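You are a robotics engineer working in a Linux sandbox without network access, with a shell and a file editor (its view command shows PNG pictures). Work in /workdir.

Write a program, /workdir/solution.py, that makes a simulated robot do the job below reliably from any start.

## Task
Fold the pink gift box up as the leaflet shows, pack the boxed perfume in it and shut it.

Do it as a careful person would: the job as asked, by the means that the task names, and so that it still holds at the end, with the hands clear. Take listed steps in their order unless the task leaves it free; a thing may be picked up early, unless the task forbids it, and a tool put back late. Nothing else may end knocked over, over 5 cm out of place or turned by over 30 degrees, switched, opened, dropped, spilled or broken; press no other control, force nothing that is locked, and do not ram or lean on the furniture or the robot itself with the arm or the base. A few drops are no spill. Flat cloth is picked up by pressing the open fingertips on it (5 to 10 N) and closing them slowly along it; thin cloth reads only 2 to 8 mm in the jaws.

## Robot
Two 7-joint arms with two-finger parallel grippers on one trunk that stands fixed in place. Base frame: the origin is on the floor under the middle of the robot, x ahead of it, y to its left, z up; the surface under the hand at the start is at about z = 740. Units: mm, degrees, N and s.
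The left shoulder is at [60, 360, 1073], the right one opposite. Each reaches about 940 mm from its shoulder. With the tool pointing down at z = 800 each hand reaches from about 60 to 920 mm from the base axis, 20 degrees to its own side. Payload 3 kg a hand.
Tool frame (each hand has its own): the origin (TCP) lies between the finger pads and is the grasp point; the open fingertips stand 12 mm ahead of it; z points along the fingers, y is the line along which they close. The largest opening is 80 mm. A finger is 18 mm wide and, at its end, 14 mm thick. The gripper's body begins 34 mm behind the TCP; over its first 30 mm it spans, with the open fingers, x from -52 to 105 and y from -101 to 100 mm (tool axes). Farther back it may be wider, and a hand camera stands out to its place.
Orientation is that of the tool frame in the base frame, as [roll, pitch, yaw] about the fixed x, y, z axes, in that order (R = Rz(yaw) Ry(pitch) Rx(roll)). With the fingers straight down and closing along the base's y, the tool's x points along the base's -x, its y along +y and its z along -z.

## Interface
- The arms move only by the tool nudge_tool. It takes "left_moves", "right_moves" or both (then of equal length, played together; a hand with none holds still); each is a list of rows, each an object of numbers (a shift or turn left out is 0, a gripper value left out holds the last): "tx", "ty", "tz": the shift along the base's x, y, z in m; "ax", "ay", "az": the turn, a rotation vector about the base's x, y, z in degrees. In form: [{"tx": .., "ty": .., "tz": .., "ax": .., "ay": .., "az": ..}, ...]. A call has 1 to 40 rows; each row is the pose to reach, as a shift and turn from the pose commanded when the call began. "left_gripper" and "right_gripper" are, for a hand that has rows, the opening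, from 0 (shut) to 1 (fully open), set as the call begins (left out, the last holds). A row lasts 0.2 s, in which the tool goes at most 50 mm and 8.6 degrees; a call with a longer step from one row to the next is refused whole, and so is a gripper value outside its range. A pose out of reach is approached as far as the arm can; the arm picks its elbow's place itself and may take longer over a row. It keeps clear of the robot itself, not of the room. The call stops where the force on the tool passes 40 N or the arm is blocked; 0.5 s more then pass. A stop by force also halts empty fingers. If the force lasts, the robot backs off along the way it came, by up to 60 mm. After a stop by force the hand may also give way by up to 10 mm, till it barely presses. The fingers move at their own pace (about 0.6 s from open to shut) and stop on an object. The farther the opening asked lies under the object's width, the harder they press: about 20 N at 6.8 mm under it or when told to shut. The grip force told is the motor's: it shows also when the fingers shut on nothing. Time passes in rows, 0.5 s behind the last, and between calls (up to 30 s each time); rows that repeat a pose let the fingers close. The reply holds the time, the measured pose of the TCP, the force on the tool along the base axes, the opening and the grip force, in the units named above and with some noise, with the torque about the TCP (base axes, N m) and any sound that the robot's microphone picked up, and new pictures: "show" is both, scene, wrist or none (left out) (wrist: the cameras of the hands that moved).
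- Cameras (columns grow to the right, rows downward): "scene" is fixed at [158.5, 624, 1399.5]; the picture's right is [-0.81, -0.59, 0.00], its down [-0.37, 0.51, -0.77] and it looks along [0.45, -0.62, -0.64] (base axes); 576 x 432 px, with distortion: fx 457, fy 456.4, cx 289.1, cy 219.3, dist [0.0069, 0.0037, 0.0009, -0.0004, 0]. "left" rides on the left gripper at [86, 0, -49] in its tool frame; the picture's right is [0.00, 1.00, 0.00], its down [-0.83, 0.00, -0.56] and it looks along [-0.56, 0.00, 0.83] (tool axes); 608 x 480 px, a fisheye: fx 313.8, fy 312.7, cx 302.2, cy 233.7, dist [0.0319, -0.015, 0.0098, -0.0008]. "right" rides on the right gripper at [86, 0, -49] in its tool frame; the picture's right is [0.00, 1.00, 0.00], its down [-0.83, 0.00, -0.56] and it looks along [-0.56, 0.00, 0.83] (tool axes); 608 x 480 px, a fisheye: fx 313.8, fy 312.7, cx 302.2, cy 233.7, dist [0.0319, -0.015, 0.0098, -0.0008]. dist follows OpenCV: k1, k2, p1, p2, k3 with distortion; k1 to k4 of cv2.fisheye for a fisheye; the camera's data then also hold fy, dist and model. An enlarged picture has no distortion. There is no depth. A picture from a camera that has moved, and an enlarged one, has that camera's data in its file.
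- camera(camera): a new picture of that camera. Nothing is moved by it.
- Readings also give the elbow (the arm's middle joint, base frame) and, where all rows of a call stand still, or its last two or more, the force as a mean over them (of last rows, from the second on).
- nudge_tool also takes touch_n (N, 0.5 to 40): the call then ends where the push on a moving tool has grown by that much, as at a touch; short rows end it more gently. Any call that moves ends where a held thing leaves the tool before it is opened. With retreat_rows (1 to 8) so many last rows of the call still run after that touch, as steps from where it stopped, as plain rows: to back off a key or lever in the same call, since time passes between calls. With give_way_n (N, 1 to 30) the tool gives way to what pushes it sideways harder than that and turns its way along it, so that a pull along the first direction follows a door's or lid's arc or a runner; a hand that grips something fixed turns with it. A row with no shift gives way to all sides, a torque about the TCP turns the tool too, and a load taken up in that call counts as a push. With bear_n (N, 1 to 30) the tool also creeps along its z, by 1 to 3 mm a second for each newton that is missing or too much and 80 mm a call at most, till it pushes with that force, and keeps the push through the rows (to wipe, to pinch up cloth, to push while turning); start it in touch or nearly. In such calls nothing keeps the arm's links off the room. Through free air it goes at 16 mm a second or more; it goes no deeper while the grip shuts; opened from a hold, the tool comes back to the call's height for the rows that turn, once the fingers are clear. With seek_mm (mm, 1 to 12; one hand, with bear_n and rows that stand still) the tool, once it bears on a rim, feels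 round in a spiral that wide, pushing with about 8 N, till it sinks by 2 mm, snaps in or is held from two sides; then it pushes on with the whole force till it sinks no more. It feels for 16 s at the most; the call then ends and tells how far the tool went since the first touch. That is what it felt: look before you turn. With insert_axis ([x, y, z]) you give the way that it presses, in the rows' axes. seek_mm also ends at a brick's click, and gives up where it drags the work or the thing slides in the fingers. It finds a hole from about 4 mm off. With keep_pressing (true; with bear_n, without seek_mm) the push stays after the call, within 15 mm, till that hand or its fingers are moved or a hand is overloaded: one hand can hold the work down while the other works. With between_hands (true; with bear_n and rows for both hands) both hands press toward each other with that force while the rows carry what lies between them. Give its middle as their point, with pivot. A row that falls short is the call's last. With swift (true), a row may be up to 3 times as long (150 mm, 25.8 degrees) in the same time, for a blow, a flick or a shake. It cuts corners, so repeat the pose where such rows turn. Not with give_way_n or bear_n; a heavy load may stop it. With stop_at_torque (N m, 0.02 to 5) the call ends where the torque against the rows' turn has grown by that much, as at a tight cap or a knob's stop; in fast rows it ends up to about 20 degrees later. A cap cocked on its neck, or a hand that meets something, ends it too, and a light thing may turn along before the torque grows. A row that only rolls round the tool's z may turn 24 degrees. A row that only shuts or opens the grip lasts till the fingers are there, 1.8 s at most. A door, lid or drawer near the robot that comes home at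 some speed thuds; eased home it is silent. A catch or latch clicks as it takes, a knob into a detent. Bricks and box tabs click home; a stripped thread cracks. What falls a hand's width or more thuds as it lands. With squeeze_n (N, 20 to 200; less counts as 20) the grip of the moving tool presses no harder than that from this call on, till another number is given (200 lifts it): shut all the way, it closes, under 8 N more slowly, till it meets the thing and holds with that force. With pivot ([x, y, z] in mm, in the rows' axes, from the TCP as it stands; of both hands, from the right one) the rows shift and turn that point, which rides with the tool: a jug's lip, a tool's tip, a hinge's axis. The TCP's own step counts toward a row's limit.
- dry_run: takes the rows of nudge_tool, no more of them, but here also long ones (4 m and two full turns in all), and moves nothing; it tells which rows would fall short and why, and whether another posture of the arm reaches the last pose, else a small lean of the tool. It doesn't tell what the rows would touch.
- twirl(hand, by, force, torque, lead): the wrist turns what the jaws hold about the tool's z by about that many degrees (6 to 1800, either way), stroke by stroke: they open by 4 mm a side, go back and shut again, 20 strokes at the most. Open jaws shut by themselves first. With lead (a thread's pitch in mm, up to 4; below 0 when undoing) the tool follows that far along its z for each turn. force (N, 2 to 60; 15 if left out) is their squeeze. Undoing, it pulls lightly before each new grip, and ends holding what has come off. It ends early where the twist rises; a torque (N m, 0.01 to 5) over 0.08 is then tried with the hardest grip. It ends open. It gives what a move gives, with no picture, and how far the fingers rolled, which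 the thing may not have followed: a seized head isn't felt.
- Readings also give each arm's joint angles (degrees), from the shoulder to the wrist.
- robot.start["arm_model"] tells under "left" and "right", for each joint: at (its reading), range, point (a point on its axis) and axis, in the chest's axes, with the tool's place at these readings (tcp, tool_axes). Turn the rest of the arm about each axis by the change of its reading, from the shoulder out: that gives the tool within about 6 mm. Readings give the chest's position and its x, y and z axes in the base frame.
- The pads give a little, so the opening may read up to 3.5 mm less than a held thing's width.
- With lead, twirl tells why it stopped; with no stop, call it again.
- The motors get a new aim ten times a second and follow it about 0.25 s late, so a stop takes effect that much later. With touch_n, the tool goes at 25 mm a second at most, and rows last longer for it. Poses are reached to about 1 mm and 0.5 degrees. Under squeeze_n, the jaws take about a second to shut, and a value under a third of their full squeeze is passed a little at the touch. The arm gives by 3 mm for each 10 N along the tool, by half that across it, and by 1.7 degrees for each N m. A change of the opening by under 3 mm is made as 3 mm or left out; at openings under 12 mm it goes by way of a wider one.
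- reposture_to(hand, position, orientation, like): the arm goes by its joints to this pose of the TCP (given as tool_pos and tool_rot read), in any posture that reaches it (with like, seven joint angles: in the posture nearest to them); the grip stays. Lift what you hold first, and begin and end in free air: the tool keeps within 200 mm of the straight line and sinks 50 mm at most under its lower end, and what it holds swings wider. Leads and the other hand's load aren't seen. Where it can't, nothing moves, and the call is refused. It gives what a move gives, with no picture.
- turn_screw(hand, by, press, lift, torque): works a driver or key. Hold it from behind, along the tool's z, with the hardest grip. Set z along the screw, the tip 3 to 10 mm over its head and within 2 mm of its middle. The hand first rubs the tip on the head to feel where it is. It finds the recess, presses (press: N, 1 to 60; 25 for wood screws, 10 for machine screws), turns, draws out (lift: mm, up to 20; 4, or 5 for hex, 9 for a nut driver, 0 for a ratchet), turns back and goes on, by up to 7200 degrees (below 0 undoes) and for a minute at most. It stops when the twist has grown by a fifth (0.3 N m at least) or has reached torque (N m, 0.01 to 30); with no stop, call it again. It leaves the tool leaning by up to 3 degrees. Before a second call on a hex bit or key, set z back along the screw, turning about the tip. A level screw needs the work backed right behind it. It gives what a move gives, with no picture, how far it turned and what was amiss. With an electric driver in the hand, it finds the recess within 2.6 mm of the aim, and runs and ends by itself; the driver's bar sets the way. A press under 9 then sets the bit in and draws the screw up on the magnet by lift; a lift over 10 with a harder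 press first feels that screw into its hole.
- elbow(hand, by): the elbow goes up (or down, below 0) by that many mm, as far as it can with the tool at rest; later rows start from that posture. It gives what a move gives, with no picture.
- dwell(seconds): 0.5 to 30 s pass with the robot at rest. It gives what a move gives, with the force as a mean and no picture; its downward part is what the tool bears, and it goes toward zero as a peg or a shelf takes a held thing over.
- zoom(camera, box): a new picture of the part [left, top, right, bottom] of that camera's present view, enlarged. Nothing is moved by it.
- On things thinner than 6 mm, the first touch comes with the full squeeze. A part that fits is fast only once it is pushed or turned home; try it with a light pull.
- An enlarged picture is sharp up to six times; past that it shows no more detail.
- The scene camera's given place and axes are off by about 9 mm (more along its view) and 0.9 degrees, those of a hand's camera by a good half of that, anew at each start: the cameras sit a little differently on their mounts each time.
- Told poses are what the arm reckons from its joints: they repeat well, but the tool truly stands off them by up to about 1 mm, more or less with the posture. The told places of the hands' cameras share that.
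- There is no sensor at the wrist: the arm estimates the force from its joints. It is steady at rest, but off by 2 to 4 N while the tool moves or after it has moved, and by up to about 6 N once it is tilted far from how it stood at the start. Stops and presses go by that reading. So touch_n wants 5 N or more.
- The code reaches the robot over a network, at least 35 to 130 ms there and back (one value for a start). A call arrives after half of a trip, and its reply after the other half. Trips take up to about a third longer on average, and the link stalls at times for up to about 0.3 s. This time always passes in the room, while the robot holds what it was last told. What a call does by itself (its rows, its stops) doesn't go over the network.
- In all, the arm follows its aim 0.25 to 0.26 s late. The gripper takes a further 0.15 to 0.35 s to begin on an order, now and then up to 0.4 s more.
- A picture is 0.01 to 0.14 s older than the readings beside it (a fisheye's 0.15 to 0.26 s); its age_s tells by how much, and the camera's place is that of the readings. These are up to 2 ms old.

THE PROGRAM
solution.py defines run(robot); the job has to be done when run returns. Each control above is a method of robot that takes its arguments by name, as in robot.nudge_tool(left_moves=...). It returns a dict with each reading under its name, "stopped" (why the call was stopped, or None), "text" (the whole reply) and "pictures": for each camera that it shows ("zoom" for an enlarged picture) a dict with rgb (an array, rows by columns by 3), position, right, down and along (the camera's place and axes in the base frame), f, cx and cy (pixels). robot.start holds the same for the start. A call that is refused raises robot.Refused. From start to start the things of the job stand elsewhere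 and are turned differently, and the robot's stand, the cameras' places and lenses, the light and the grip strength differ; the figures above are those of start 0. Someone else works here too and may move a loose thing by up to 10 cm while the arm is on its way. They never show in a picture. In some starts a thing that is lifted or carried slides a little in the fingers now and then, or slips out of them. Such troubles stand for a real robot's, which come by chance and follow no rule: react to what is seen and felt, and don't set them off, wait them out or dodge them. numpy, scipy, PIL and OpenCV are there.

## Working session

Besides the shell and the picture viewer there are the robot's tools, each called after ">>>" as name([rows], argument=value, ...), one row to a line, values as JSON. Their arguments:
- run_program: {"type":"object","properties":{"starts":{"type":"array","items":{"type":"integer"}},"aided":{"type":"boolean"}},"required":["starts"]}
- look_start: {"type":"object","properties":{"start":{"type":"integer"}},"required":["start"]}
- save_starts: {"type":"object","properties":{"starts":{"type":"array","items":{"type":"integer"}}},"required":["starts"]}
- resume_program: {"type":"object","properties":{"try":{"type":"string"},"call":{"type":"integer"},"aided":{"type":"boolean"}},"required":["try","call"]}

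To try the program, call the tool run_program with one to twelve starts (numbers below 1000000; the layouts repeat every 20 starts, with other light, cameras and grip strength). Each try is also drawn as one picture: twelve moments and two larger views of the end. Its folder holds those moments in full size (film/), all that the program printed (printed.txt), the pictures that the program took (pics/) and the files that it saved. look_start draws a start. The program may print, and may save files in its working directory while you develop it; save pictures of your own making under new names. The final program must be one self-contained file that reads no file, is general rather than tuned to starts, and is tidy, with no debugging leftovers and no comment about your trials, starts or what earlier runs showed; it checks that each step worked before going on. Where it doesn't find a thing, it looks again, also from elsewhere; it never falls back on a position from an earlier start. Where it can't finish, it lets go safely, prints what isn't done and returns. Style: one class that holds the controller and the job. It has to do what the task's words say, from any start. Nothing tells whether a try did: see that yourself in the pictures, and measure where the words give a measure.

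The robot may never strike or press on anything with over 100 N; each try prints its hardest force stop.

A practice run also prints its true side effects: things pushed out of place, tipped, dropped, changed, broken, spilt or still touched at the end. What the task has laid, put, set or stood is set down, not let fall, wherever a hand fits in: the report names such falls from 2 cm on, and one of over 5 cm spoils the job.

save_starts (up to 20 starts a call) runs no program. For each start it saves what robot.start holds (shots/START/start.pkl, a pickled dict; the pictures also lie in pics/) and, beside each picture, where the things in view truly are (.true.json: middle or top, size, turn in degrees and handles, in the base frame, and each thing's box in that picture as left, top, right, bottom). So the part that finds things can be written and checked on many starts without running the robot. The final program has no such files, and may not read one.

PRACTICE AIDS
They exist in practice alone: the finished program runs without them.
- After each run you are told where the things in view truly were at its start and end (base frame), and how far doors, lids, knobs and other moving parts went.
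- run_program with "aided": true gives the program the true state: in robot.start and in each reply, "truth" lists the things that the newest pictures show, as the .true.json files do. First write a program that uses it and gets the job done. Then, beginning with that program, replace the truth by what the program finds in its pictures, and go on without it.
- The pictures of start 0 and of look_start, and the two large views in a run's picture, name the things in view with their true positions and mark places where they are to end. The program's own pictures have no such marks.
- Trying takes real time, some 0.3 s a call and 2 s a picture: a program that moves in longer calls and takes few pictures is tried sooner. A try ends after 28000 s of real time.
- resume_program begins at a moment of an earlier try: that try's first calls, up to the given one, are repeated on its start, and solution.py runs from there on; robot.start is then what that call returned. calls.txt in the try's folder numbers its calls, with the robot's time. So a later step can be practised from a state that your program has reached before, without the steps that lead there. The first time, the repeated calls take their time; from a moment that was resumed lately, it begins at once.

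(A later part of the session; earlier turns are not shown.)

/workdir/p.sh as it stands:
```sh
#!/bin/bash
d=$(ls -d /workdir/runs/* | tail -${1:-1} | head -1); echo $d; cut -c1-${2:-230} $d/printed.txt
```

```bash
cd /workdir && ./p.sh 1 180 | grep -v dwell | head -34
```

```text
/workdir/runs/036_start0
[3] drag t=6 L p=-177,0,15 e=0.8,0.1,3.1 F=1,-1,8 o=0 R p=178,1,15 e=0.1,1.2,2.9 F=2,2,7 o=0 |  | 516,155,742 -87 0
[7] hold t=13 R p=9,-83,15 e=0.0,0.0,0.0 F=9,-9,28 o=80 |  | 516,155,742 -87 0
[8] pre t=15 L p=-95,234,14 e=-2.3,1.7,1.5 F=-5,4,-0 o=29 |  | 518,153,742 -88 0
[9] lift t=16 L p=-90,216,110 e=-2.1,0.8,-0.0 F=-3,2,-1 o=29 | F=13 B=8 LID=6 TUCK=-1 lo=1 ro=2 | 517,151,754 -89 13
[10] lift t=18 L p=-88,149,214 e=-1.9,1.1,-0.8 F=-5,2,0 o=29 | F=40 B=8 LID=4 TUCK=-7 lo=2 ro=2 | 507,150,777 -90 41
[11] lift t=20 L p=-91,16,289 e=-2.3,0.8,-1.5 F=-5,2,-2 o=28 | F=68 B=10 LID=4 TUCK=-5 rfe=1 lo=1 ro=2 | 486,149,793 -91 69
[13] off t=26 L p=-123,171,189 e=0.8,0.1,0.3 F=1,-0,0 o=30 | F=19 B=-1 TUCK=1 rfe=1 lo=3 ro=3 | 518,150,759 -91 19
  OFF right [ -0.4  -0.7 -13.8] 0 
[14] free t=28 R p=10,-84,71 e=0.7,-0.4,-13.8 F=0,-0,-2 o=80 | F=28 rfe=1 lo=1 ro=1 | 514,151,742 -89 0
[513.8 150.6 -88.7]
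[17] hold t=34 R p=9,-33,15 e=0.0,0.0,0.0 F=6,-9,27 o=80 | F=28 TUCK=1 rfe=1 lo=1 ro=1 | 514,152,741 -89 0
[18] pre t=36 L p=-98,234,13 e=0.0,0.0,0.0 F=1,1,0 o=30 STOP stopped in row 6 (right hand): the force on the tool passed its limit at 40 N (the readings are from after the | F=28 T
[19] lift t=38 L p=-88,221,73 e=-0.8,-0.5,-0.3 F=0,2,-1 o=30 | F=28 TUCK=1 rfe=1 ro=1 | 515,150,742 -90 0
[20] lift t=39 L p=-88,179,139 e=-1.2,-0.7,0.3 F=0,1,-0 o=30 | F=28 rfe=1 ro=1 | 515,150,742 -90 0
[21] lift t=41 L p=-90,72,189 e=-0.5,-0.9,-0.7 F=1,1,-0 o=30 | F=28 rfe=1 ro=1 | 516,150,742 -90 0
[23] off t=46 L p=-123,186,131 e=0.3,-0.3,-0.5 F=1,1,1 o=30 | F=28 rfe=1 ro=1 | 516,151,742 -90 0
[24] free t=49 R p=10,-32,85 e=0.2,0.7,-0.2 F=-0,-2,-1 o=80 | F=28 rfe=1 ro=1 | 516,151,742 -90 0
[516.  150.6 -90.5]
```

```bash
cd /workdir; ls; ls exp tools sim runs; wc -l exp/*.py sim/*.py tools/*.py
```

```text
exp
mk.sh
p.sh
pics
runs
shots
sim
solution.py
start0
tools
view
exp:
e1.py
e10.py
e11.py
e12.py
e13.py
e14.py
e15.py
e16.py
e17.py
e18.py
e19.py
e2.py
e20.py
e21.py
e22.py
e23.py
e24.py
e25.py
e3.py
e4.py
e5.py
e6.py
e7.py
e8.py
e9.py
lib.py
s0.py
s1.py
s2.py
s3.py
s4.py
s5.py

runs:
002_start16
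003_start0
004_start0
005_start0
006_start0
007_start0
008_start0
009_start0
009_start11
010_start0
011_start0
012_start0
013_start0
014_start0
015_start0
016_start0
017_start0
018_start0
019_start0
019_start15
019_start5
019_start7
020_start0
020_start5
020_start7
021_start0
022_start0
023_start0
024_start0
025_start0
026_start0
027_start0
028_start0
029_start0
030_start0
031_start0
032_start0
033_start0
034_start0
035_start0
036_start0

sim:
go.py
mock.py
model.py

tools:
comfort.py
geom_fit.py
mont.py
ortho.py
plan_all.py
poses.json
room.py
   31 exp/e1.py
   20 exp/e10.py
   11 exp/e11.py
   13 exp/e12.py
    3 exp/e13.py
    3 exp/e14.py
   13 exp/e15.py
   10 exp/e16.py
   17 exp/e17.py
   11 exp/e18.py
   13 exp/e19.py
   14 exp/e2.py
   11 exp/e20.py
   10 exp/e21.py
    6 exp/e22.py
    3 exp/e23.py
   30 exp/e24.py
    5 exp/e25.py
   17 exp/e3.py
   23 exp/e4.py
   25 exp/e5.py
   21 exp/e6.py
   19 exp/e7.py
   18 exp/e8.py
    3 exp/e9.py
  187 exp/lib.py
   18 exp/s0.py
   28 exp/s1.py
   24 exp/s2.py
   72 exp/s3.py
   64 exp/s4.py
   20 exp/s5.py
    4 sim/go.py
  199 sim/mock.py
  106 sim/model.py
   22 tools/comfort.py
   32 tools/geom_fit.py
   18 tools/mont.py
   24 tools/ortho.py
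   13 tools/plan_all.py
   12 tools/room.py
 1193 total
```

```bash
cd /workdir; cat exp/lib.py exp/s0.py exp/s1.py
```

```text
import numpy as np, cv2, pickle, json
from scipy.spatial.transform import Rotation as Rot, Slerp
np.set_printoptions(precision=1,suppress=True,linewidth=200)
A=np.array
def fm(v,n=1): return ','.join(f'{x+0:.{n}f}' for x in v)
def unit(v):
    v=A(v,float);return v/np.linalg.norm(v)
def rx(d): return Rot.from_euler('x',d,degrees=True).as_matrix()
def ry(d): return Rot.from_euler('y',d,degrees=True).as_matrix()
def rz(d): return Rot.from_euler('z',d,degrees=True).as_matrix()
def frame(z,x):
    z=unit(z);x=A(x,float);x=unit(x-z*(x@z));return np.column_stack([x,np.cross(z,x),z])
DOWN=frame([0,0,-1],[-1,0,0])
L,R_='left','right'
def ang(Ra,Rb): return np.degrees(np.linalg.norm(Rot.from_matrix(Ra@Rb.T).as_rotvec()))
class Ctl:
    def __init__(s,robot):
        s.robot=robot;s.last=robot.start;s.cmd={h:s.meas(h) for h in (L,R_)};s.T={};s.n=0
        s.note(robot.start)
    def note(s,r):
        if 'left_tool_pos' in r: s.last=r
        s.now={}
        for t in r.get('truth',[]) or []:
            n=t['name'].replace('pink gift box ','');s.T[n]=t;s.now[n]=t
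        return r
    def meas(s,h):
        return A(s.last[h+'_tool_pos'],float),Rot.from_euler('xyz',s.last[h+'_tool_rot'],degrees=True).as_matrix()
    def setbox(s,x,y,yaw,z=740.):
        s.bo=A([x,y,z],float);s.bR=rz(yaw)
    def W(s,p,R=None):
        return (s.bo+s.bR@A(p,float),s.bR@R) if R is not None else s.bo+s.bR@A(p,float)
    def B(s,p): return s.bR.T@(A(p,float)-s.bo)
    def rows(s,paths,step,astep):
        n=max(len(p) for p in paths.values())
        cur={h:s.cmd[h] for h in paths};out={h:[] for h in paths}
        for i in range(n):
            k=1;tg={}
            for h,p in paths.items():
                tg[h]=p[min(i,len(p)-1)]
                k=max(k,int(np.ceil(np.linalg.norm(tg[h][0]-cur[h][0])/step-1e-6)),int(np.ceil(ang(tg[h][1],cur[h][1])/astep-1e-6)))
            for h in paths:
                rv=Rot.from_matrix(tg[h][1]@cur[h][1].T).as_rotvec()
                for j in range(1,k+1):
                    out[h].append((cur[h][0]+(tg[h][0]-cur[h][0])*j/k,Rot.from_rotvec(rv*j/k).as_matrix()@cur[h][1]))
                cur[h]=tg[h]
        return out
    def enc(s,h,poses):
        p0,R0=s.cmd[h];o=[]
        for p,R in poses:
            d=(p-p0)/1000;rv=Rot.from_matrix(R@R0.T).as_rotvec(degrees=True)
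            o.append(dict(tx=float(d[0]),ty=float(d[1]),tz=float(d[2]),ax=float(rv[0]),ay=float(rv[1]),az=float(rv[2])))
        return o
    def go(s,left=None,right=None,step=40,astep=8,gl=None,gr=None,show=None,tag='',free=False,**kw):
        paths={}
        for h,p,g in ((L,left,gl),(R_,right,gr)):
            if p is None and g is not None: p=[s.cmd[h]]*4
            if p is not None: paths[h]=[p] if isinstance(p,tuple) else list(p)
        rows=s.rows(paths,step,astep);n=len(next(iter(rows.values())));i=0
        while i<n:
            j=min(n,i+40)
            for k in range(i,j):
                if any(ang(rows[h][k][1],s.cmd[h][1])>170 for h in rows): j=k;break
            a=dict(kw)
            for h in rows: a[h+'_moves']=s.enc(h,rows[h][i:j])
            if gl is not None: a['left_gripper']=gl/80
            if gr is not None: a['right_gripper']=gr/80
            if show and j==n: a['show']=show
            r=s.note(s.robot.nudge_tool(**a));s.n+=1
            for h in rows: s.cmd[h]=rows[h][j-1]
            i=j
            soft=any(k in kw for k in ('bear_n','give_way_n'))
            if r['stopped'] or soft:
                for h in rows: s.cmd[h]=s.meas(h)
            else:
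                for h in rows:
                    if np.linalg.norm(s.meas(h)[0]-s.cmd[h][0])>8: print('  OFF',h,s.meas(h)[0]-s.cmd[h][0],round(ang(s.meas(h)[1],s.cmd[h][1])),r['text'][:300].split('clock')[0])
            if r['stopped']: break
        if tag is not None or r['stopped']: s.report(tag,list(rows),r)
        if free:
            for h in rows: s.cmd[h]=s.meas(h)
        return r
    def report(s,tag,hs,r):
        o=f'[{s.n}] {tag} t={r["clock"]:.0f}'
        for h in hs:
            if hasattr(s,'bo'): o+=f' {h[0].upper()} p={fm(s.B(s.meas(h)[0]),0)} e={fm(s.bR.T@(s.meas(h)[0]-s.cmd[h][0]))} F={fm(s.bR.T@A(r[h+"_wrist_force"]),0)} o={r[h+"_opening"]:.0f}'
            else: o+=f' {h[0].upper()} p={s.meas(h)[0]} F={r[h+"_wrist_force"]}'
        if r['stopped']: o+=' STOP '+str(r['stopped']).replace('the force on the tool changed by as much as was asked','touch').split(';')[0][:110]
        for k in r:
            if 'sound' in k or 'heard' in k: o+=f' {k}={r[k]}'
        print(o,s.angles(False) if s.now else '')
    SHORT={'front wall':'F','back wall':'B','lid':'LID','tuck flap':'TUCK','left front ear':'lfe','right front ear':'rfe','left back ear':'lbe','right back ear':'rbe','left outer wall':'lo','right outer wall':'ro','left wall top':'lt','right wall top':'rt','left inner wall':'li','right inner wall':'ri','left lid wing':'lw','right lid wing':'rw'}
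    def angles(s,pr=True):
        o=' '.join(f'{v}={s.now[k]["now"]:.0f}' for k,v in s.SHORT.items() if k in s.now and abs(s.now[k]['now'])>0.5)
        b=s.now.get('pink gift box')
        o=f"| {o} | {fm(b['centre'],0)} {b['yaw']:.0f} {b['tilt']}" if b else '| '+o
        if pr: print('      ',o)
        return o
    def cam(s,c='scene'):
        r=s.note(s.robot.camera(camera=c));s.n+=1;print(f'[{s.n}] cam {c}');s.angles();return r
    def zoom(s,c,box):
        s.n+=1;return s.note(s.robot.zoom(camera=c,box=[int(b) for b in box]))
    def dwell(s,t):
        s.n+=1;r=s.note(s.robot.dwell(seconds=t));s.report('dwell',[L,R_],r);return r
def project(pic,P):
    P=np.atleast_2d(P)-A(pic['position']);x=P@A(pic['right']);y=P@A(pic['down']);z=P@A(pic['along'])
    f=pic['f'];fy=pic.get('fy',f);d=pic.get('dist')
    if pic.get('model')=='fisheye':
        r=np.hypot(x,y)+1e-12;t=np.arctan2(r,z);t=t*(1+d[0]*t**2+d[1]*t**4+d[2]*t**6+d[3]*t**8);u=x/r*t;v=y/r*t
    else:
        u=x/z;v=y/z
        if d is not None:
            r2=u*u+v*v;k=1+d[0]*r2+d[1]*r2**2+d[4]*r2**3
            u,v=u*k+2*d[2]*u*v+d[3]*(r2+2*u*u),v*k+d[2]*(r2+2*v*v)+2*d[3]*u*v
    return np.column_stack([pic['cx']+f*u,pic['cy']+fy*v])
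def truebox(c):
    M={'pink gift box':('centre',(0,0)),'front wall':('pivot',(0.15,-54)),'back wall':('pivot',(-0.1,54)),'left outer wall':('pivot',(-88.3,-0.3)),'right outer wall':('pivot',(88.25,0.05)),'inside':('top',(-0.1,3.9))}
    a=[];b=[]
    for n,(k,p) in M.items():
        if n in c.now: a.append(p);b.append(c.now[n][k][:2])
    for n,p,par in (('left wall top',(-146.2,-0.5),['left outer wall']),('right wall top',(146.3,0.2),['right outer wall']),('lid',(-0.3,111.9),['back wall'])):
        if n in c.now and all(q in c.now for q in par):
            t=np.radians(c.now[par[0]]['now']);p0=A(M[par[0]][1]);a.append(p0+(A(p)-p0)*np.cos(t));b.append(c.now[n]['pivot'][:2])
    a=A(a);b=A(b);a0=a-a.mean(0);b0=b-b.mean(0)
    y=np.degrees(np.arctan2((a0[:,0]*b0[:,1]-a0[:,1]*b0[:,0]).sum(),(a0*b0).sum()))
    o=b.mean(0)-rz(y)[:2,:2]@a.mean(0);c.setbox(o[0],o[1],y);return A([o[0],o[1],y])
def sind(a): return np.sin(np.radians(a))
def cosd(a): return np.cos(np.radians(a))
def hand(cam,lean=0,toward=0):
    return Rot.from_rotvec(A([-sind(toward),cosd(toward),0])*lean,degrees=True).as_matrix()@frame([0,0,-1],[cosd(cam),sind(cam),0])
def _at(s,p,R,loc=(0,0,12)): return s.W(A(p,float)-R@A(loc,float),R)
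Ctl.at=_at
def _up(s,h,z): return (s.cmd[h][0]+A([0,0,z]),s.cmd[h][1])
Ctl.up=_up
def _yawof(s,h):
    R=s.bR.T@s.cmd[h][1];z=R[:,2];ax=np.cross(z,[0,0,-1]);n=np.linalg.norm(ax)
    if n>1e-9: R=Rot.from_rotvec(ax/n*np.arctan2(n,-z[2])).as_matrix()@R
    a=np.degrees(np.arctan2(R[1,0],R[0,0]));lo=-345 if h==L else -195
    return (a-lo)%360+lo
def _travel(s,h,tgt,z=130):
    """up, over (turning the safe way round), to above the target"""
    p0,R0=s.cmd[h];a0=_yawof(s,h);keep=s.cmd[h];s.cmd[h]=tgt;a1=_yawof(s,h);s.cmd[h]=keep
    zz=max(740+z,tgt[0][2]);pa=A([p0[0],p0[1],max(zz,p0[2])]);pb=A([tgt[0][0],tgt[0][1],zz])
    Rm=s.bR@hand((a0+a1)/2) if abs(a1-a0)>100 else Rot.from_rotvec(Rot.from_matrix(tgt[1]@R0.T).as_rotvec()/2).as_matrix()@R0
    return [(pa,R0),((pa+pb)/2,Rm),(pb,tgt[1])]
Ctl.travel=_travel

def dirw(c,v): return [float(x) for x in c.bR@unit(v)]
HINGE={'F':(None,(0,-54),(-1,0,0)),'B':(None,(0,54),(1,0,0)),'LID':('B',(0,111.9),(1,0,0)),'TUCK':('LID',(0,216.6),(1,0,0))}
for _n,_s in (('l',-1),('r',1)):
    for _k,_p,_x in (('fe','F',85),('be','B',85),('o',None,88.3),('t',_n+'o',146.3),('i',_n+'t',153.05),('w','LID',77)): HINGE[_n+_k]=(_p,(_x*_s,0),(0,-_s,0))
def pframe(n,a):
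    if n is None: return np.eye(3),A([0,0,1.5])
    par,pv,ax=HINGE[n];Rp,tp=pframe(par,a);r=Rot.from_rotvec(A(ax)*np.radians(a.get(n,0))).as_matrix();p=A([*pv,0.])
    return Rp@r,tp+Rp@(p-r@p)
def ppoint(n,a,p): R,t=pframe(n,a);return R@A(p,float)+t
def angs(c): return {v:c.T[k]['now'] for k,v in c.SHORT.items() if k in c.T}
SIDE={1:R_,-1:L};G={L:'gl',R_:'gr'};SN={1:'r',-1:'l'}
def mv(c,h,path,g=None,**kw): return c.go(**{h:path,G[h]:g},**kw)
def cam_az(h,a): return (a+345)%360-345 if h==L else (a+195)%360-195
class Kin:
    def __init__(s,m,chest,side):
        s.at=A(m['at']);s.lo,s.hi=A(m['range']).T;s.pt=A(m['point'])+chest;s.ax=A(m['axis']);s.ax/=np.linalg.norm(s.ax,axis=1)[:,None]
        s.tcp=A(m['tcp'])+chest;u,_,v=np.linalg.svd(A(m['tool_axes']).T);s.R=u@v;s.side=side
    def fk(s,q):
        R=np.eye(3);t=np.zeros(3);P=[];X=[];rs=Rot.from_rotvec(s.ax*np.radians(q-s.at)[:,None]).as_matrix()
        for i in range(7):
            P.append(R@s.pt[i]+t);X.append(R@s.ax[i]);t=t+R@(s.pt[i]-rs[i]@s.pt[i]);R=R@rs[i]
        return R@s.tcp+t,R@s.R,A(P),A(X)
    def swivel(s,q):
        _,_,P,X=s.fk(A(q,float));d=unit(P[5]-P[1]);out=unit(np.cross(d,[0,0,1.]));up=np.cross(out,d);e=P[3]-P[1]
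        return np.degrees(np.arctan2(s.side*e@out,e@up))
    def ik(s,q,p,R,sw=None,it=40):
        q=A(q,float).copy()
        for k in range(it):
            p0,R0,P,X=s.fk(q);e=np.r_[(p-p0)/300,Rot.from_matrix(R@R0.T).as_rotvec()];J=np.vstack([np.cross(X,p0-P).T/300,X.T])
            if sw is not None:
                a=s.swivel(q);e=np.r_[e,np.radians(sw-a)];J=np.vstack([J,[(s.swivel(q+d*0.1)-a)/0.1 for d in np.eye(7)]])
            dq=J.T@np.linalg.solve(J@J.T+1e-4*np.eye(len(e)),e);q+=np.degrees(dq)*min(1,0.3/(np.abs(dq).max()+1e-9))
            if np.linalg.norm(e)<1e-3: break
        return q
def kin(c,h): return Kin(c.robot.start['arm_model'][h] if 'arm_model' in c.robot.start else pickle.load(open('/workdir/shots/0/start.pkl','rb'))['arm_model'][h],A([0,0,1073.]),1 if h==R_ else -1)
def swing(c,h,pose,sw=55):
    k=kin(c,h);sd=k.side;q=k.ik([-30,55,80,125,-65,70,20],*pose,sw);q[6]=(q[6]+225)%360-225
    e=Rot.from_matrix(pose[1]).as_euler('xyz',degrees=True)
    r=c.note(c.robot.reposture_to(hand=h,position=[float(v) for v in pose[0]],orientation=[float(v) for v in e],like=[float(v) for v in q]));c.n+=1;c.cmd[h]=c.meas(h)
    print('swing',h,fm(q,0),'got',fm(r[h+'_joint angles'],0),f"t={r['clock']:.0f}",r['stopped'] or '')
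def joints(c): print('   q',*[f"{h[0]} {fm(c.last[h+'_joint angles'],0)} sw={kin(c,h).swivel(c.last[h+'_joint angles']):.0f}" for h in (L,R_)])
def square(c,tx,ty):
    truebox(c);R=hand(-90)
    P=lambda s,z:c.at([s*178,0,z],R)
    c.go(left=c.travel(L,P(-1,60),100),right=c.travel(R_,P(1,60),100),gl=0,gr=0,tag=None)
    c.go(left=[P(-1,z) for z in (30,12,5,2,0)],right=[P(1,z) for z in (30,12,5,2,0)],tag=None)
    y0=np.degrees(np.arctan2(c.bR[1,0],c.bR[0,0]));o0=c.bo.copy();pl=[];pr=[]
    for t in np.linspace(0,1,7)[1:]:
        c.setbox(o0[0]+(tx-o0[0])*t,o0[1]+(ty-o0[1])*t,y0+(-90-y0)*t);pl.append(P(-1,0));pr.append(P(1,0))
    c.go(left=pl,right=pr,step=20,astep=5,tag='drag')
    c.go(left=c.up(L,40),right=c.up(R_,40),tag=None,free=True);truebox(c)
def hold(c,h,p,R,n=25,loc=(0,0,12),k=0.6):
    c.go(**{h:[c.at([p[0],p[1],z],R,loc) for z in (12,6,4,3)]},tag=None)
    ax=unit(k*c.cmd[h][1][:,2]+(1-k)*A([0,0,-1.]))
    c.go(**{h:[c.cmd[h]]*5},bear_n=n,insert_axis=[float(v) for v in ax],keep_pressing=True,tag='hold');truebox(c)
def front_hold(c):
    R=hand(-270,20,90)
    c.go(left=c.travel(L,c.at([-30,26,30],R),30),right=c.travel(R_,c.at([45,-135,40],hand(-90)),100),gl=80,gr=0,tag=None)
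    hold(c,L,[-30,26],R,loc=(6,0,12))
OUT=A([(-211,-38),(-211,38),(-124,194),(-63,264),(63,264),(124,194),(211,38),(211,-38),(135,-94),(110,-107.5),(85,-112.3),(-85,-112.3),(-110,-107.5),(-135,-94)],float)
def place(c):
    truebox(c);P=OUT@c.bR[:2,:2].T+c.bo[:2];pf=c.T['boxed perfume']['centre']
    return max(P[:,0].min()+112.3-10,410),max(c.bo[1],pf[1]+320)
def face(hinge,b,r,sg=-1,t=1.5):
    """(y,z) of the point r along a wall's outer face"""
    return hinge+sg*(r*cosd(b)+t*sind(b)),1.5+r*sind(b)-t*cosd(b)
def front_lift(c):
    RL=hand(-270,24,90)
    P=lambda y,z,l=0:c.at([38,y,z],hand(0,l,-90),(0,-13.5,12))
    c.go(left=c.travel(L,c.at([-24,0,30],RL),30),right=c.travel(R_,P(-135,30),60),gl=80,gr=0,tag=None,free=True)
    hold(c,L,[-24,0],RL,loc=(6,0,12))
    c.go(right=[P(-125,20),P(-118,8),P(-117,2),P(-116,0.6),P(-113,0.6),P(-111,0.6),P(-111,0.6)],tag=None)
    aa=[0]*6+[4,9,15,22,30,38,45,50]
    c.go(right=[P(-54-57*cosd(a),0.6+57*sind(a),np.clip(a-15,0,15)) for a in aa],bear_n=10,insert_axis=dirw(c,[0,1,0]),tag='lift')
    c.dwell(1)
    c.go(right=P(-130,40,10),tag='off',free=True);truebox(c)
def front_fold(c,tops=(147,)):
    R=hand(-90,20,-90);RL=hand(-270,20,90)
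    Q=lambda b:c.at([50,*face(-54,b,np.interp(b,[8,45],[52,48]))],R,(-8.7,0,12))
    c.go(left=[c.up(L,25),c.at([-30,26,20],RL)],right=[c.cmd[R_],c.at([50,-125,30],R,(-8.7,0,12))],tag=None,free=True)
    hold(c,L,[-30,26],RL,loc=(6,0,12));a=8
    c.go(right=[c.at([50,-122,z],R,(-8.7,0,12)) for z in (12,7.5)],tag=None)
    for top in tops:
        c.go(right=[Q(b) for b in np.linspace(a,top,int((top-a)/14)+2)],step=30,tag=f'fold {top}')
        c.dwell(5);a=60
        c.go(right=[Q(b) for b in np.linspace(top,a,6)],step=30,tag='off')
    print(truebox(c))
```

```bash
cd /workdir; cat exp/s2.py exp/s3.py
```

```text
def back_lift(c):
    RH=hand(-90,20,-90);R=hand(-90)
    P=lambda x,a:c.at([x,54+178*cosd(a),0.6+178*sind(a)],R,(0,(13.5+15)*np.sign(R[0,1]),12))
    c.go(left=c.up(L,60),right=c.up(R_,80),tag=None,free=True);truebox(c)
    c.go(left=c.travel(L,P(-80,8),90),gl=30,tag=None,free=True)
    c.go(right=c.travel(R_,c.at([25,-2,30],RH),110),gr=80,tag=None,free=True)
    hold(c,R_,[25,-2],RH,n=28,loc=(6,0,12))
    c.go(left=[P(-78,3),P(-77,0.6),P(-76,0)]+[P(-66,0)]*3,tag='pre')
    c.go(left=[P(-66,a) for a in (2,5,9,14,20)],tag='lift')
    c.go(left=[P(-66,a) for a in range(28,109,10)],tag='lift');c.dwell(1.5)
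    c.go(left=[P(-66,a) for a in (95,80,68)]+[P(-100,68)],tag='off',free=True);print(truebox(c))
def side_press(c,s,n=25):
    h=SIDE[s];RH=hand(90*s-90)
    mv(c,h,c.travel(h,c.at([184*s,0,30],RH),90),66,tag=None,free=True);truebox(c)
    hold(c,h,[184*s,0],RH,n=n)
def back_fold(c,top=149):
    Q=lambda b,r,l:c.at([-10,*face(54,b,r,1)],hand(-90,l,90),(8.7,0,12))
    b0=angs(c)['B'];t=ppoint('TUCK',angs(c),[0,268,-1.5]);R=hand(-90)
    E=lambda y,z:c.at([-10,y,z],R,(8.7,0,12))
    mv(c,L,c.travel(L,E(t[1]+10,t[2]+20),t[2]+50)+[E(t[1]+10,t[2]-15)],0,tag='behind',free=True)
    c.go(left=[E(54+213*cosd(b),1.5+213*sind(b)-15) for b in np.arange(b0,86,8)]+[Q(b,195,(b-85)*1.4) for b in (95,105)],tag='push')
    c.go(left=[Q(b,r,32) for b,r in ((112,170),(118,140),(123,110),(127,80),(130,60),(133,48))],step=20,tag='down')
    c.go(left=[Q(b,48,32) for b in np.linspace(136,top,4)],tag='over');c.dwell(5)
    c.go(left=[Q(b,r,32) for b,r in ((135,48),(122,60),(115,100),(105,140),(90,190),(75,205))],tag='off',free=True);print(truebox(c))
def ear_pt(c,s,wall,a,r,z):
    """outer face of the ear, r from its crease, at height z"""
    sg=1 if wall=='B' else -1;y0=sg*(54+(z-1.5)/np.tan(np.radians(82)))
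    return A([s*(85+r*cosd(a)+1.5*sind(a)),y0-sg*(r*sind(a)-1.5*cosd(a)),z])
def back_ear(c,s,top=150):
    h=SIDE[s];g=50
    def P(a,r,z,t,gap=0):
        az=90*s-90-s*t;R=hand(az,np.interp(t,[0,90],[25,16]),az)
        return c.at(ear_pt(c,s,'B',a,r,z)+gap*A([s*sind(t),cosd(t),0]),R,(-8.7*np.clip((abs(a-t)+5)/15,0,1)*(a>=t),-s*g/2,12))
    p=P(-8,85,25,0,8)
    mv(c,h,c.travel(h,(p[0]+A([0,0,30]),p[1]),250)+[p,P(-8,45,13,0,8)],g,tag=None,free=True)
    mv(c,h,[P(a,41,13,0) for a in (-5,10,25,40,55,62)],tag='low');c.dwell(1)
    mv(c,h,[P(40,41,13,0),P(20,41,14,0),P(20,41,27,10)]+[P(a,40,27,a-10) for a in (35,50,65)],tag='mid')
    mv(c,h,[P(a,np.interp(a,[65,100],[40,36]),np.interp(a,[90,110],[27,30]),min(a-10,90)) for a in np.linspace(75,top,8)],tag='ear');c.dwell(4)
    mv(c,h,[P(a,37,30,90) for a in np.linspace(top,90,5)]+[P(90,37,30,90,9)],tag=None)
    mv(c,h,(c.cmd[h][0]+c.bR@A([0,-20,45]),c.cmd[h][1]),tag='out',free=True)
def front_ear(c,s,top=152):
    h=SIDE[s];g=40;az=90*s-90;R=hand(az,25,az)
    def P(a,r,z,gap=0):
        return c.at(ear_pt(c,s,'F',a,r,z)+A([0,-gap,0]),R,(-8.7,-s*(g/2+np.interp(a,[75,105],[13.5,0])),12))
    mv(c,h,[P(-8,41,80,10),P(-8,41,30,10),P(-8,41,13,10)],g,tag=None,free=True)
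    mv(c,h,[P(a,41,13) for a in (-5,10,25,40,55,70,80)],tag='low');c.dwell(1)
    mv(c,h,[P(55,41,13),P(35,41,14),P(35,41,31)]+[P(a,41,31) for a in (50,65,80)],tag='mid')
    mv(c,h,[P(a,np.interp(a,[80,110],[41,34]),31) for a in np.linspace(90,top,7)],tag='ear');c.dwell(4)
    mv(c,h,[P(a,36,31) for a in np.linspace(top,70,6)]+[P(70,36,80)],tag='out',free=True)
def ears(c,s):
    back_ear(c,s);front_ear(c,s);truebox(c)
def wall_hold(c,s):
    h=SIDE[s];az=90*s-90;R=hand(az,25,az);P=lambda d,y=-54:c.at([s*(48+d*sind(25)),y,33+d*cosd(25)],R)
    mv(c,h,c.travel(h,P(50,-60),110)+[P(0,-60),P(0)],40,tag=None,free=True)
    mv(c,h,None,0,squeeze_n=40,tag='pinch');truebox(c)
def side_lift(c,s):
    h=SIDE[s];o=SIDE[-s];out=90-90*s
    def P(f,tilt=0,lean=30,e=11,r=121.5):
        q=A([176.6+r*cosd(f),1.5+r*sind(f)]);q=A([-88.3+q[0]*cosd(tilt)-q[1]*sind(tilt),q[0]*sind(tilt)+q[1]*cosd(tilt)])-e*A([sind(lean),cosd(lean)])
        return c.at([s*q[0],-15 if lean==0 else -28,q[1]],hand(-90,lean,out),(0,s*13.5,12))
    p0,R0=c.cmd[o];piv=c.W([-88.3*s,0,0])
    def Hd(t):
        r=Rot.from_rotvec(c.bR@A([0,-s*t,0]),degrees=True).as_matrix();return piv+r@(p0-piv),r@R0
    w=P(-5,14,r=145)
    c.go(**{h:c.travel(h,(w[0]+A([0,0,40]),w[1]),110),G[h]:0},tag=None,free=True)
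    c.go(**{o:[Hd(t) for t in (3,7,11,14,14)],h:[c.cmd[h],w]},tag='tilt')
    mv(c,h,[P(-5,14,r=123),P(2,14,r=123)],tag='under')
    c.go(**{o:[Hd(t) for t in (11,8,5,2,0,0)],h:[P(f,t) for f,t in ((9,11),(16,8),(23,5),(31,2),(36,0),(36,0))]},tag='down')
    press(c,o)
    mv(c,h,[P(f,0,l,e) for f,l,e in ((44,30,11),(52,30,12),(60,30,13),(68,24,14),(76,17,14),(84,9,14),(92,2,14),(98,0,14))],tag='up');c.dwell(2)
def press(c,h,n=15):
    mv(c,h,[c.cmd[h]]*6,bear_n=n,insert_axis=[0,0,-1],keep_pressing=True,tag='hold');truebox(c)
def raise_back(c,h):
    s=1 if h==R_ else -1;E=lambda y,z:c.at([30*s,y,z],hand(-90),(8.7,0,12))
    mv(c,h,c.travel(h,E(165,240),250)+[E(165,183),E(100,190),E(50,195),E(30,195)],0,tag='raise',free=True);c.dwell(2)
    mv(c,h,[E(110,195),E(110,250)],tag='off')
def side_roll(c,s):
    h=SIDE[s];R=hand(-90);g=48;n=SN[s];a=angs(c)
    P=lambda u,z,g=g:c.at([s*u,0,z],R,(0,s*(g/2+13.5),12))
    mv(c,h,[P(100,102,0),P(130,102,0)],tag=None);mv(c,h,[c.cmd[h]]*3+[P(89,105)],g,tag='up2')
    mv(c,h,[P(88.3+1.5*cosd(f)-r*sind(f),59.5+r*cosd(f)+1.5*sind(f)) for f,r in zip(range(15,91,15),(47,48,49,50,51,51))],tag='over');c.dwell(2)
    mv(c,h,[P(37.3,50)],tag='down')
    T=lambda g,z:c.at([s*(90.5-g/2),0,z],R)
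    mv(c,h,[T(40,50)]*3,40,tag='40');mv(c,h,[T(40,z) for z in (40,30,20)],tag='low')
    for g in (32,24,17,11): mv(c,h,[T(g,20)]*3,g,tag=str(g))
    mv(c,h,[T(11,17)]*2,tag=None)
    mv(c,h,[c.cmd[h]]*6,bear_n=22,tag='palm');latch(c,h)
def latch(c,h):
    for k in range(3):
        r=mv(c,h,[c.cmd[h]]*10,0,bear_n=28,squeeze_n=20+15*k,tag='close')
        r2=mv(c,h,[c.cmd[h]]*10,13,bear_n=26,tag='home')
        if r.get('heard') or r2.get('heard'): break
    mv(c,h,[c.cmd[h]]*4,24,tag=None);mv(c,h,c.up(h,70),tag='out',free=True)
def wall_free(c,h):
    s=1 if h==R_ else -1
    mv(c,h,[c.cmd[h]]*4,30,tag=None,free=True);mv(c,h,(c.cmd[h][0]+c.bR@A([s*25,-4,60]),c.cmd[h][1]),tag=None,free=True)
```

```bash
cd /workdir; cat exp/s4.py exp/s5.py exp/e24.py; cat mk.sh p.sh
```

```text
def best_q(k,pose,sw):
    best=None
    for q5 in (-90,0,80):
        q=k.ik([-10,20+sw/2,10+sw,125,q5,60,0],*pose,sw,60)
        if q[5]<0: q[4]+=180;q[5]*=-1;q[6]+=180;q=k.ik(q,*pose,sw)
        q[4]=(q[4]+180)%360-180;q[6]=(q[6]+225)%360-225;m=min(np.minimum(q-k.lo,k.hi-q).min(),q[5]-5)-np.linalg.norm(k.fk(q)[0]-pose[0])
        if best is None or m>best[0]: best=(m,q)
    return best[1]
def posture(c,h,pose,sw):
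    q=best_q(kin(c,h),pose,sw);e=Rot.from_matrix(pose[1]).as_euler('xyz',degrees=True)
    r=c.note(c.robot.reposture_to(hand=h,position=[float(v) for v in pose[0]],orientation=[float(v) for v in e],like=[float(v) for v in q]));c.n+=1;c.cmd[h]=c.meas(h)
    print('posture',h,fm(q,0),'got',fm(r[h+'_joint angles'],0),f"t={r['clock']:.0f}",r['stopped'] or '')
def level(s,lean=78): return hand(270-90*s,lean,90-90*s)
def wing(c,s,gmin=12):
    h=SIDE[s];R=level(s);z=118
    def P(a,r,g=40,gap=0):
        return c.at([s*(77+r*cosd(a)+1.5*sind(a)),54+gap-r*sind(a)+1.5*cosd(a),z],R,(8.7,-s*(g/2+np.interp(a,[75,105],[13.5,0])),12))
    T=lambda g,u=50:c.at([s*u,56.5-g/2,z],R,(8.7,0,12))
    posture(c,h,c.at([s*240,20,240],R),10)
    mv(c,h,[P(0,90,gap=12),P(0,42,gap=10)],40,tag=None,free=True)
    mv(c,h,[P(a,np.interp(a,[75,105],[42,33])) for a in np.linspace(-8,75,12)],tag='w75')
    mv(c,h,[P(a,np.interp(a,[75,105],[42,33])) for a in np.linspace(80,130,10)],tag='w130')
    mv(c,h,[T(27)]*3,27,tag='27');mv(c,h,[T(gmin)]*3,gmin,tag='sq');c.dwell(4)
    mv(c,h,[T(27),T(40),T(40)],40,tag=None);mv(c,h,[T(40,75),T(40,115)],tag='off');mv(c,h,c.at([s*240,20,240],R),tag=None)
def rim_hold(c,s,n=22):
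    h=SIDE[s];R=level(s);P=lambda z,u=84:c.at([s*u,-8,z],R,(-8.7,0,12))
    mv(c,h,[P(110,130),P(85,100),P(70),P(64),P(61.5)],58,tag=None,free=True);press(c,h,n)
def flap(c,s,back=94,lean=33):
    h=SIDE[s];az=90*s-90
    def P(f,l=0,r=30): return c.at([0,54+104.7*sind(f)-r*sind(l),59.4+104.7*cosd(f)+r*cosd(l)],hand(az,l,-90))
    mv(c,h,c.travel(h,P(0,0,90),250)+[P(0)],40,tag='flap',free=True);mv(c,h,None,0,squeeze_n=40,tag='pinch')
    mv(c,h,[P(f,lean*f/back) for f in np.linspace(0,back,13)[1:]],tag='back');c.dwell(5)
    mv(c,h,[P(f,l) for f,l in ((82,30),(70,27),(58,25))],tag='ease')
    mv(c,h,None,36,tag='open');mv(c,h,c.up(h,70),tag='up',free=True)
def pack(c,lean=10):
    h=R_;t=c.T['boxed perfume'];y0=np.degrees(np.arctan2(c.bR[1,0],c.bR[0,0]));az=(t['yaw']-y0+90)%180-90
    p=c.B(t['centre']);P=lambda z:c.at([p[0],p[1],z],hand(az))
    mv(c,h,c.travel(h,P(60),200)+[P(19)],70,tag='at',free=True);mv(c,h,[c.cmd[h]]*6,0,squeeze_n=20,tag='grip')
    R=hand(0,lean,-90);Q=lambda z:c.at([0,3,3+z+22.5*sind(lean)],R,(0,0,31))
    mv(c,h,[c.up(h,110),Q(125),Q(70),Q(20),Q(6)],tag='in')
    mv(c,h,[Q(1)],tag='down',step=3);mv(c,h,None,53,tag='open');mv(c,h,c.up(h,110),tag='out');print(c.B(c.T['boxed perfume']['centre']),c.T['boxed perfume']['yaw'])
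def lidpt(f,r,t=1.5): return 54-r*sind(f)+t*cosd(f),59.4+r*cosd(f)+t*sind(f)
def flappt(f,th,r,t=1.5):
    y,z=lidpt(f,104.7,0);return y-r*sind(f+th)+t*cosd(f+th),z+r*cosd(f+th)+t*sind(f+th)
def close(c,s):
    h=SIDE[s];az=90*s-90
    P=lambda y,z,l,g=80:c.at([0,y,z],hand(az,l,90),(0,-s*g/2,12))
    def E(f,dy=0,dz=0):
        y,z=lidpt(f,104.7 if f<0 else 88,0);return c.at([0,y+2+dy,z+dz-(16 if f<0 else 0)],hand(-90),(8.7,0,12))
    f0=angs(c)['LID']
    mv(c,h,c.travel(h,E(f0,15,90),195)+[E(f0,15)],40,tag='behind',free=True)
    mv(c,h,[E(f) for f in np.linspace(f0,45,14)],tag='up');c.dwell(2)
    mv(c,h,[E(30),E(15),E(0),E(0,10,60)],tag='off');f0=angs(c)['LID']
    y=lidpt(f0,104.7)[0]+16;mv(c,h,[P(y,200,0),P(y,146,0)],80,tag='again')
    mv(c,h,[P(*lidpt(f,r),0) for f,r in ((16,86),(24,86),(32,87),(39,88),(46,90),(53,91))],tag='53')
    mv(c,h,[P(*lidpt(53,91),0,g) for g in (70,55,46,46)],46,tag='g46')
    def V(f,g=40,r=68): return P(*lidpt(f,r),39-f,g)
    mv(c,h,[P(*lidpt(53,r),l,46) for r,l in ((88,-8),(84,-14),(78,-16),(73,-15))],tag='lean')
    mv(c,h,[V(54)]*3,40,tag='V')
    mv(c,h,[V(f) for f in (57,60,63,66,69,71)],tag='71',step=10)
    mv(c,h,[P(*lidpt(f,r),l,40) for f,r,l in ((72,69,-24),(73,71,-16),(74,72,-8),(75,73,0),(76,73,8),(77,73,15),(77,72,18))],tag='rock')
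    mv(c,h,[P(*lidpt(77,r),l,40) for r,l in ((62,17),(54,15),(48,13))],tag='onto')
    mv(c,h,[P(*lidpt(f,48,2.5),88.5-f,40) for f in (80,83,86,88)],tag='88')
    mv(c,h,[c.cmd[h]]*10,bear_n=15,insert_axis=[0,0,-1],tag='press');mv(c,h,c.up(h,70),tag='off',free=True);c.dwell(3)
def far_lift(c,y0,top,hy):
    R=hand(-90);r=232-y0
    P=lambda x,a:c.at([x,y0+r*cosd(a),0.6+r*sind(a)],R,(0,(13.5+15)*np.sign(R[0,1]),12))
    c.go(left=c.travel(L,P(-80,8),90),right=c.travel(R_,c.at([10,hy,30],R),70),gl=30,gr=80,tag=None,free=True)
    hold(c,R_,[10,hy],R,n=26)
    c.go(left=[P(-78,3),P(-77,0.6),P(-76,0)]+[P(-64,0)]*3,tag='pre')
    X=lambda a:np.interp(a,[0,20,45,80],[-64,-59,-58,-61])
    c.go(left=[P(X(a),a) for a in (1,2.5,5,8,12,16,20)],tag='lift')
    c.go(left=[P(X(a),a) for a in np.linspace(25,45,5)],tag='lift')
    c.go(left=[P(X(a),a) for a in np.linspace(50,top,7)],tag='lift');c.dwell(3)
    c.go(left=[P(X(a),a) for a in np.linspace(top,top*0.5,6)]+[P(-95,top*0.5)],tag='off',free=True)
    c.go(right=[c.up(R_,z) for z in (8,12,16,20,25,30,50,70)],tag='free',free=True);print(truebox(c))
def front_fold(c,top=149):
    R=hand(-90);b0=angs(c)['F']
    def Q(b,dy=0):
        y,z=face(-54,b,58.3 if b<90 else 48);return c.at([5,y-dy,max(z-(10.3 if b<90 else 0),5)],R,(-8.7,0,12))
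    p=Q(b0-5,10)
    mv(c,L,c.travel(L,(p[0]+A([0,0,40]),p[1]),90)+[p],50,tag='before',free=True)
    c.go(left=[Q(b) for b in np.linspace(b0-5,90,10)],tag='90');c.go(left=[Q(b) for b in np.linspace(96,top,9)],tag='over');c.dwell(5)
    c.go(left=[Q(b) for b in np.linspace(top,65,6)]+[(Q(65)[0]+A([0,0,60]),Q(65)[1])],tag='off',free=True);print(truebox(c))
def run(robot):
    c=Ctl(robot)
    square(c,*place(c));far_lift(c,-54,76,-84)
    far_lift(c,54,84,-34)
    if min(angs(c)['F'],angs(c)['B'])<15: return
    side_press(c,1);front_fold(c);back_fold(c)
    if min(angs(c)["F"],angs(c)["B"])<70 or not c.robot.start["pictures"]: return
    c.go(left=c.at([-150,60,300],hand(-90)),right=c.up(R_,40),tag=None,free=True)
    c.go(right=c.at([220,-30,200],hand(-90)),tag=None)
    swing(c,L,c.at([-200,0,260],hand(-150)));swing(c,R_,c.at([220,0,200],hand(-30)))
    side_press(c,1)
    ears(c,-1)
    side_press(c,-1);c.go(right=c.up(R_,40),tag=None,free=True)
    ears(c,1);joints(c)
    side_press(c,1);c.go(left=c.up(L,40),tag=None,free=True);raise_back(c,L)
    mv(c,L,c.at([-200,40,250],hand(-150)),tag=None)
    wall_hold(c,-1);c.go(right=c.up(R_,40),tag=None,free=True);side_lift(c,1);joints(c)
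    side_roll(c,1)
    mv(c,R_,c.at([200,-20,150],hand(-60)),tag=None,free=True)
    wall_free(c,L);mv(c,L,c.at([-200,-20,150],hand(-130)),tag=None)
    wall_hold(c,1);side_lift(c,-1);side_roll(c,-1);joints(c)
    mv(c,L,c.at([-240,0,240],hand(-150)),tag=None,free=True)
    if min(angs(c)[k] for k in('lo','li'))<80: return
    wing(c,-1);rim_hold(c,-1);joints(c)
    wall_free(c,R_);mv(c,R_,[c.at([100,-110,110],hand(0,25,0)),c.at([240,-60,240],hand(0,10,0))],tag=None);truebox(c)
    wing(c,1);joints(c)
    posture(c,R_,c.at([220,40,300],hand(0)),25);c.SHORT={k:v for k,v in c.SHORT.items() if v in('B','LID','TUCK','lw','rw','lo')}
    flap(c,1);joints(c);truebox(c)
    pack(c);joints(c);c.cam('right');truebox(c)
    close(c,1);joints(c);c.cam('right');c.cam('left')
#!/bin/bash
cat "$@" > /workdir/solution.py
#!/bin/bash
d=$(ls -d /workdir/runs/* | tail -${1:-1} | head -1); echo $d; cut -c1-${2:-230} $d/printed.txt
```

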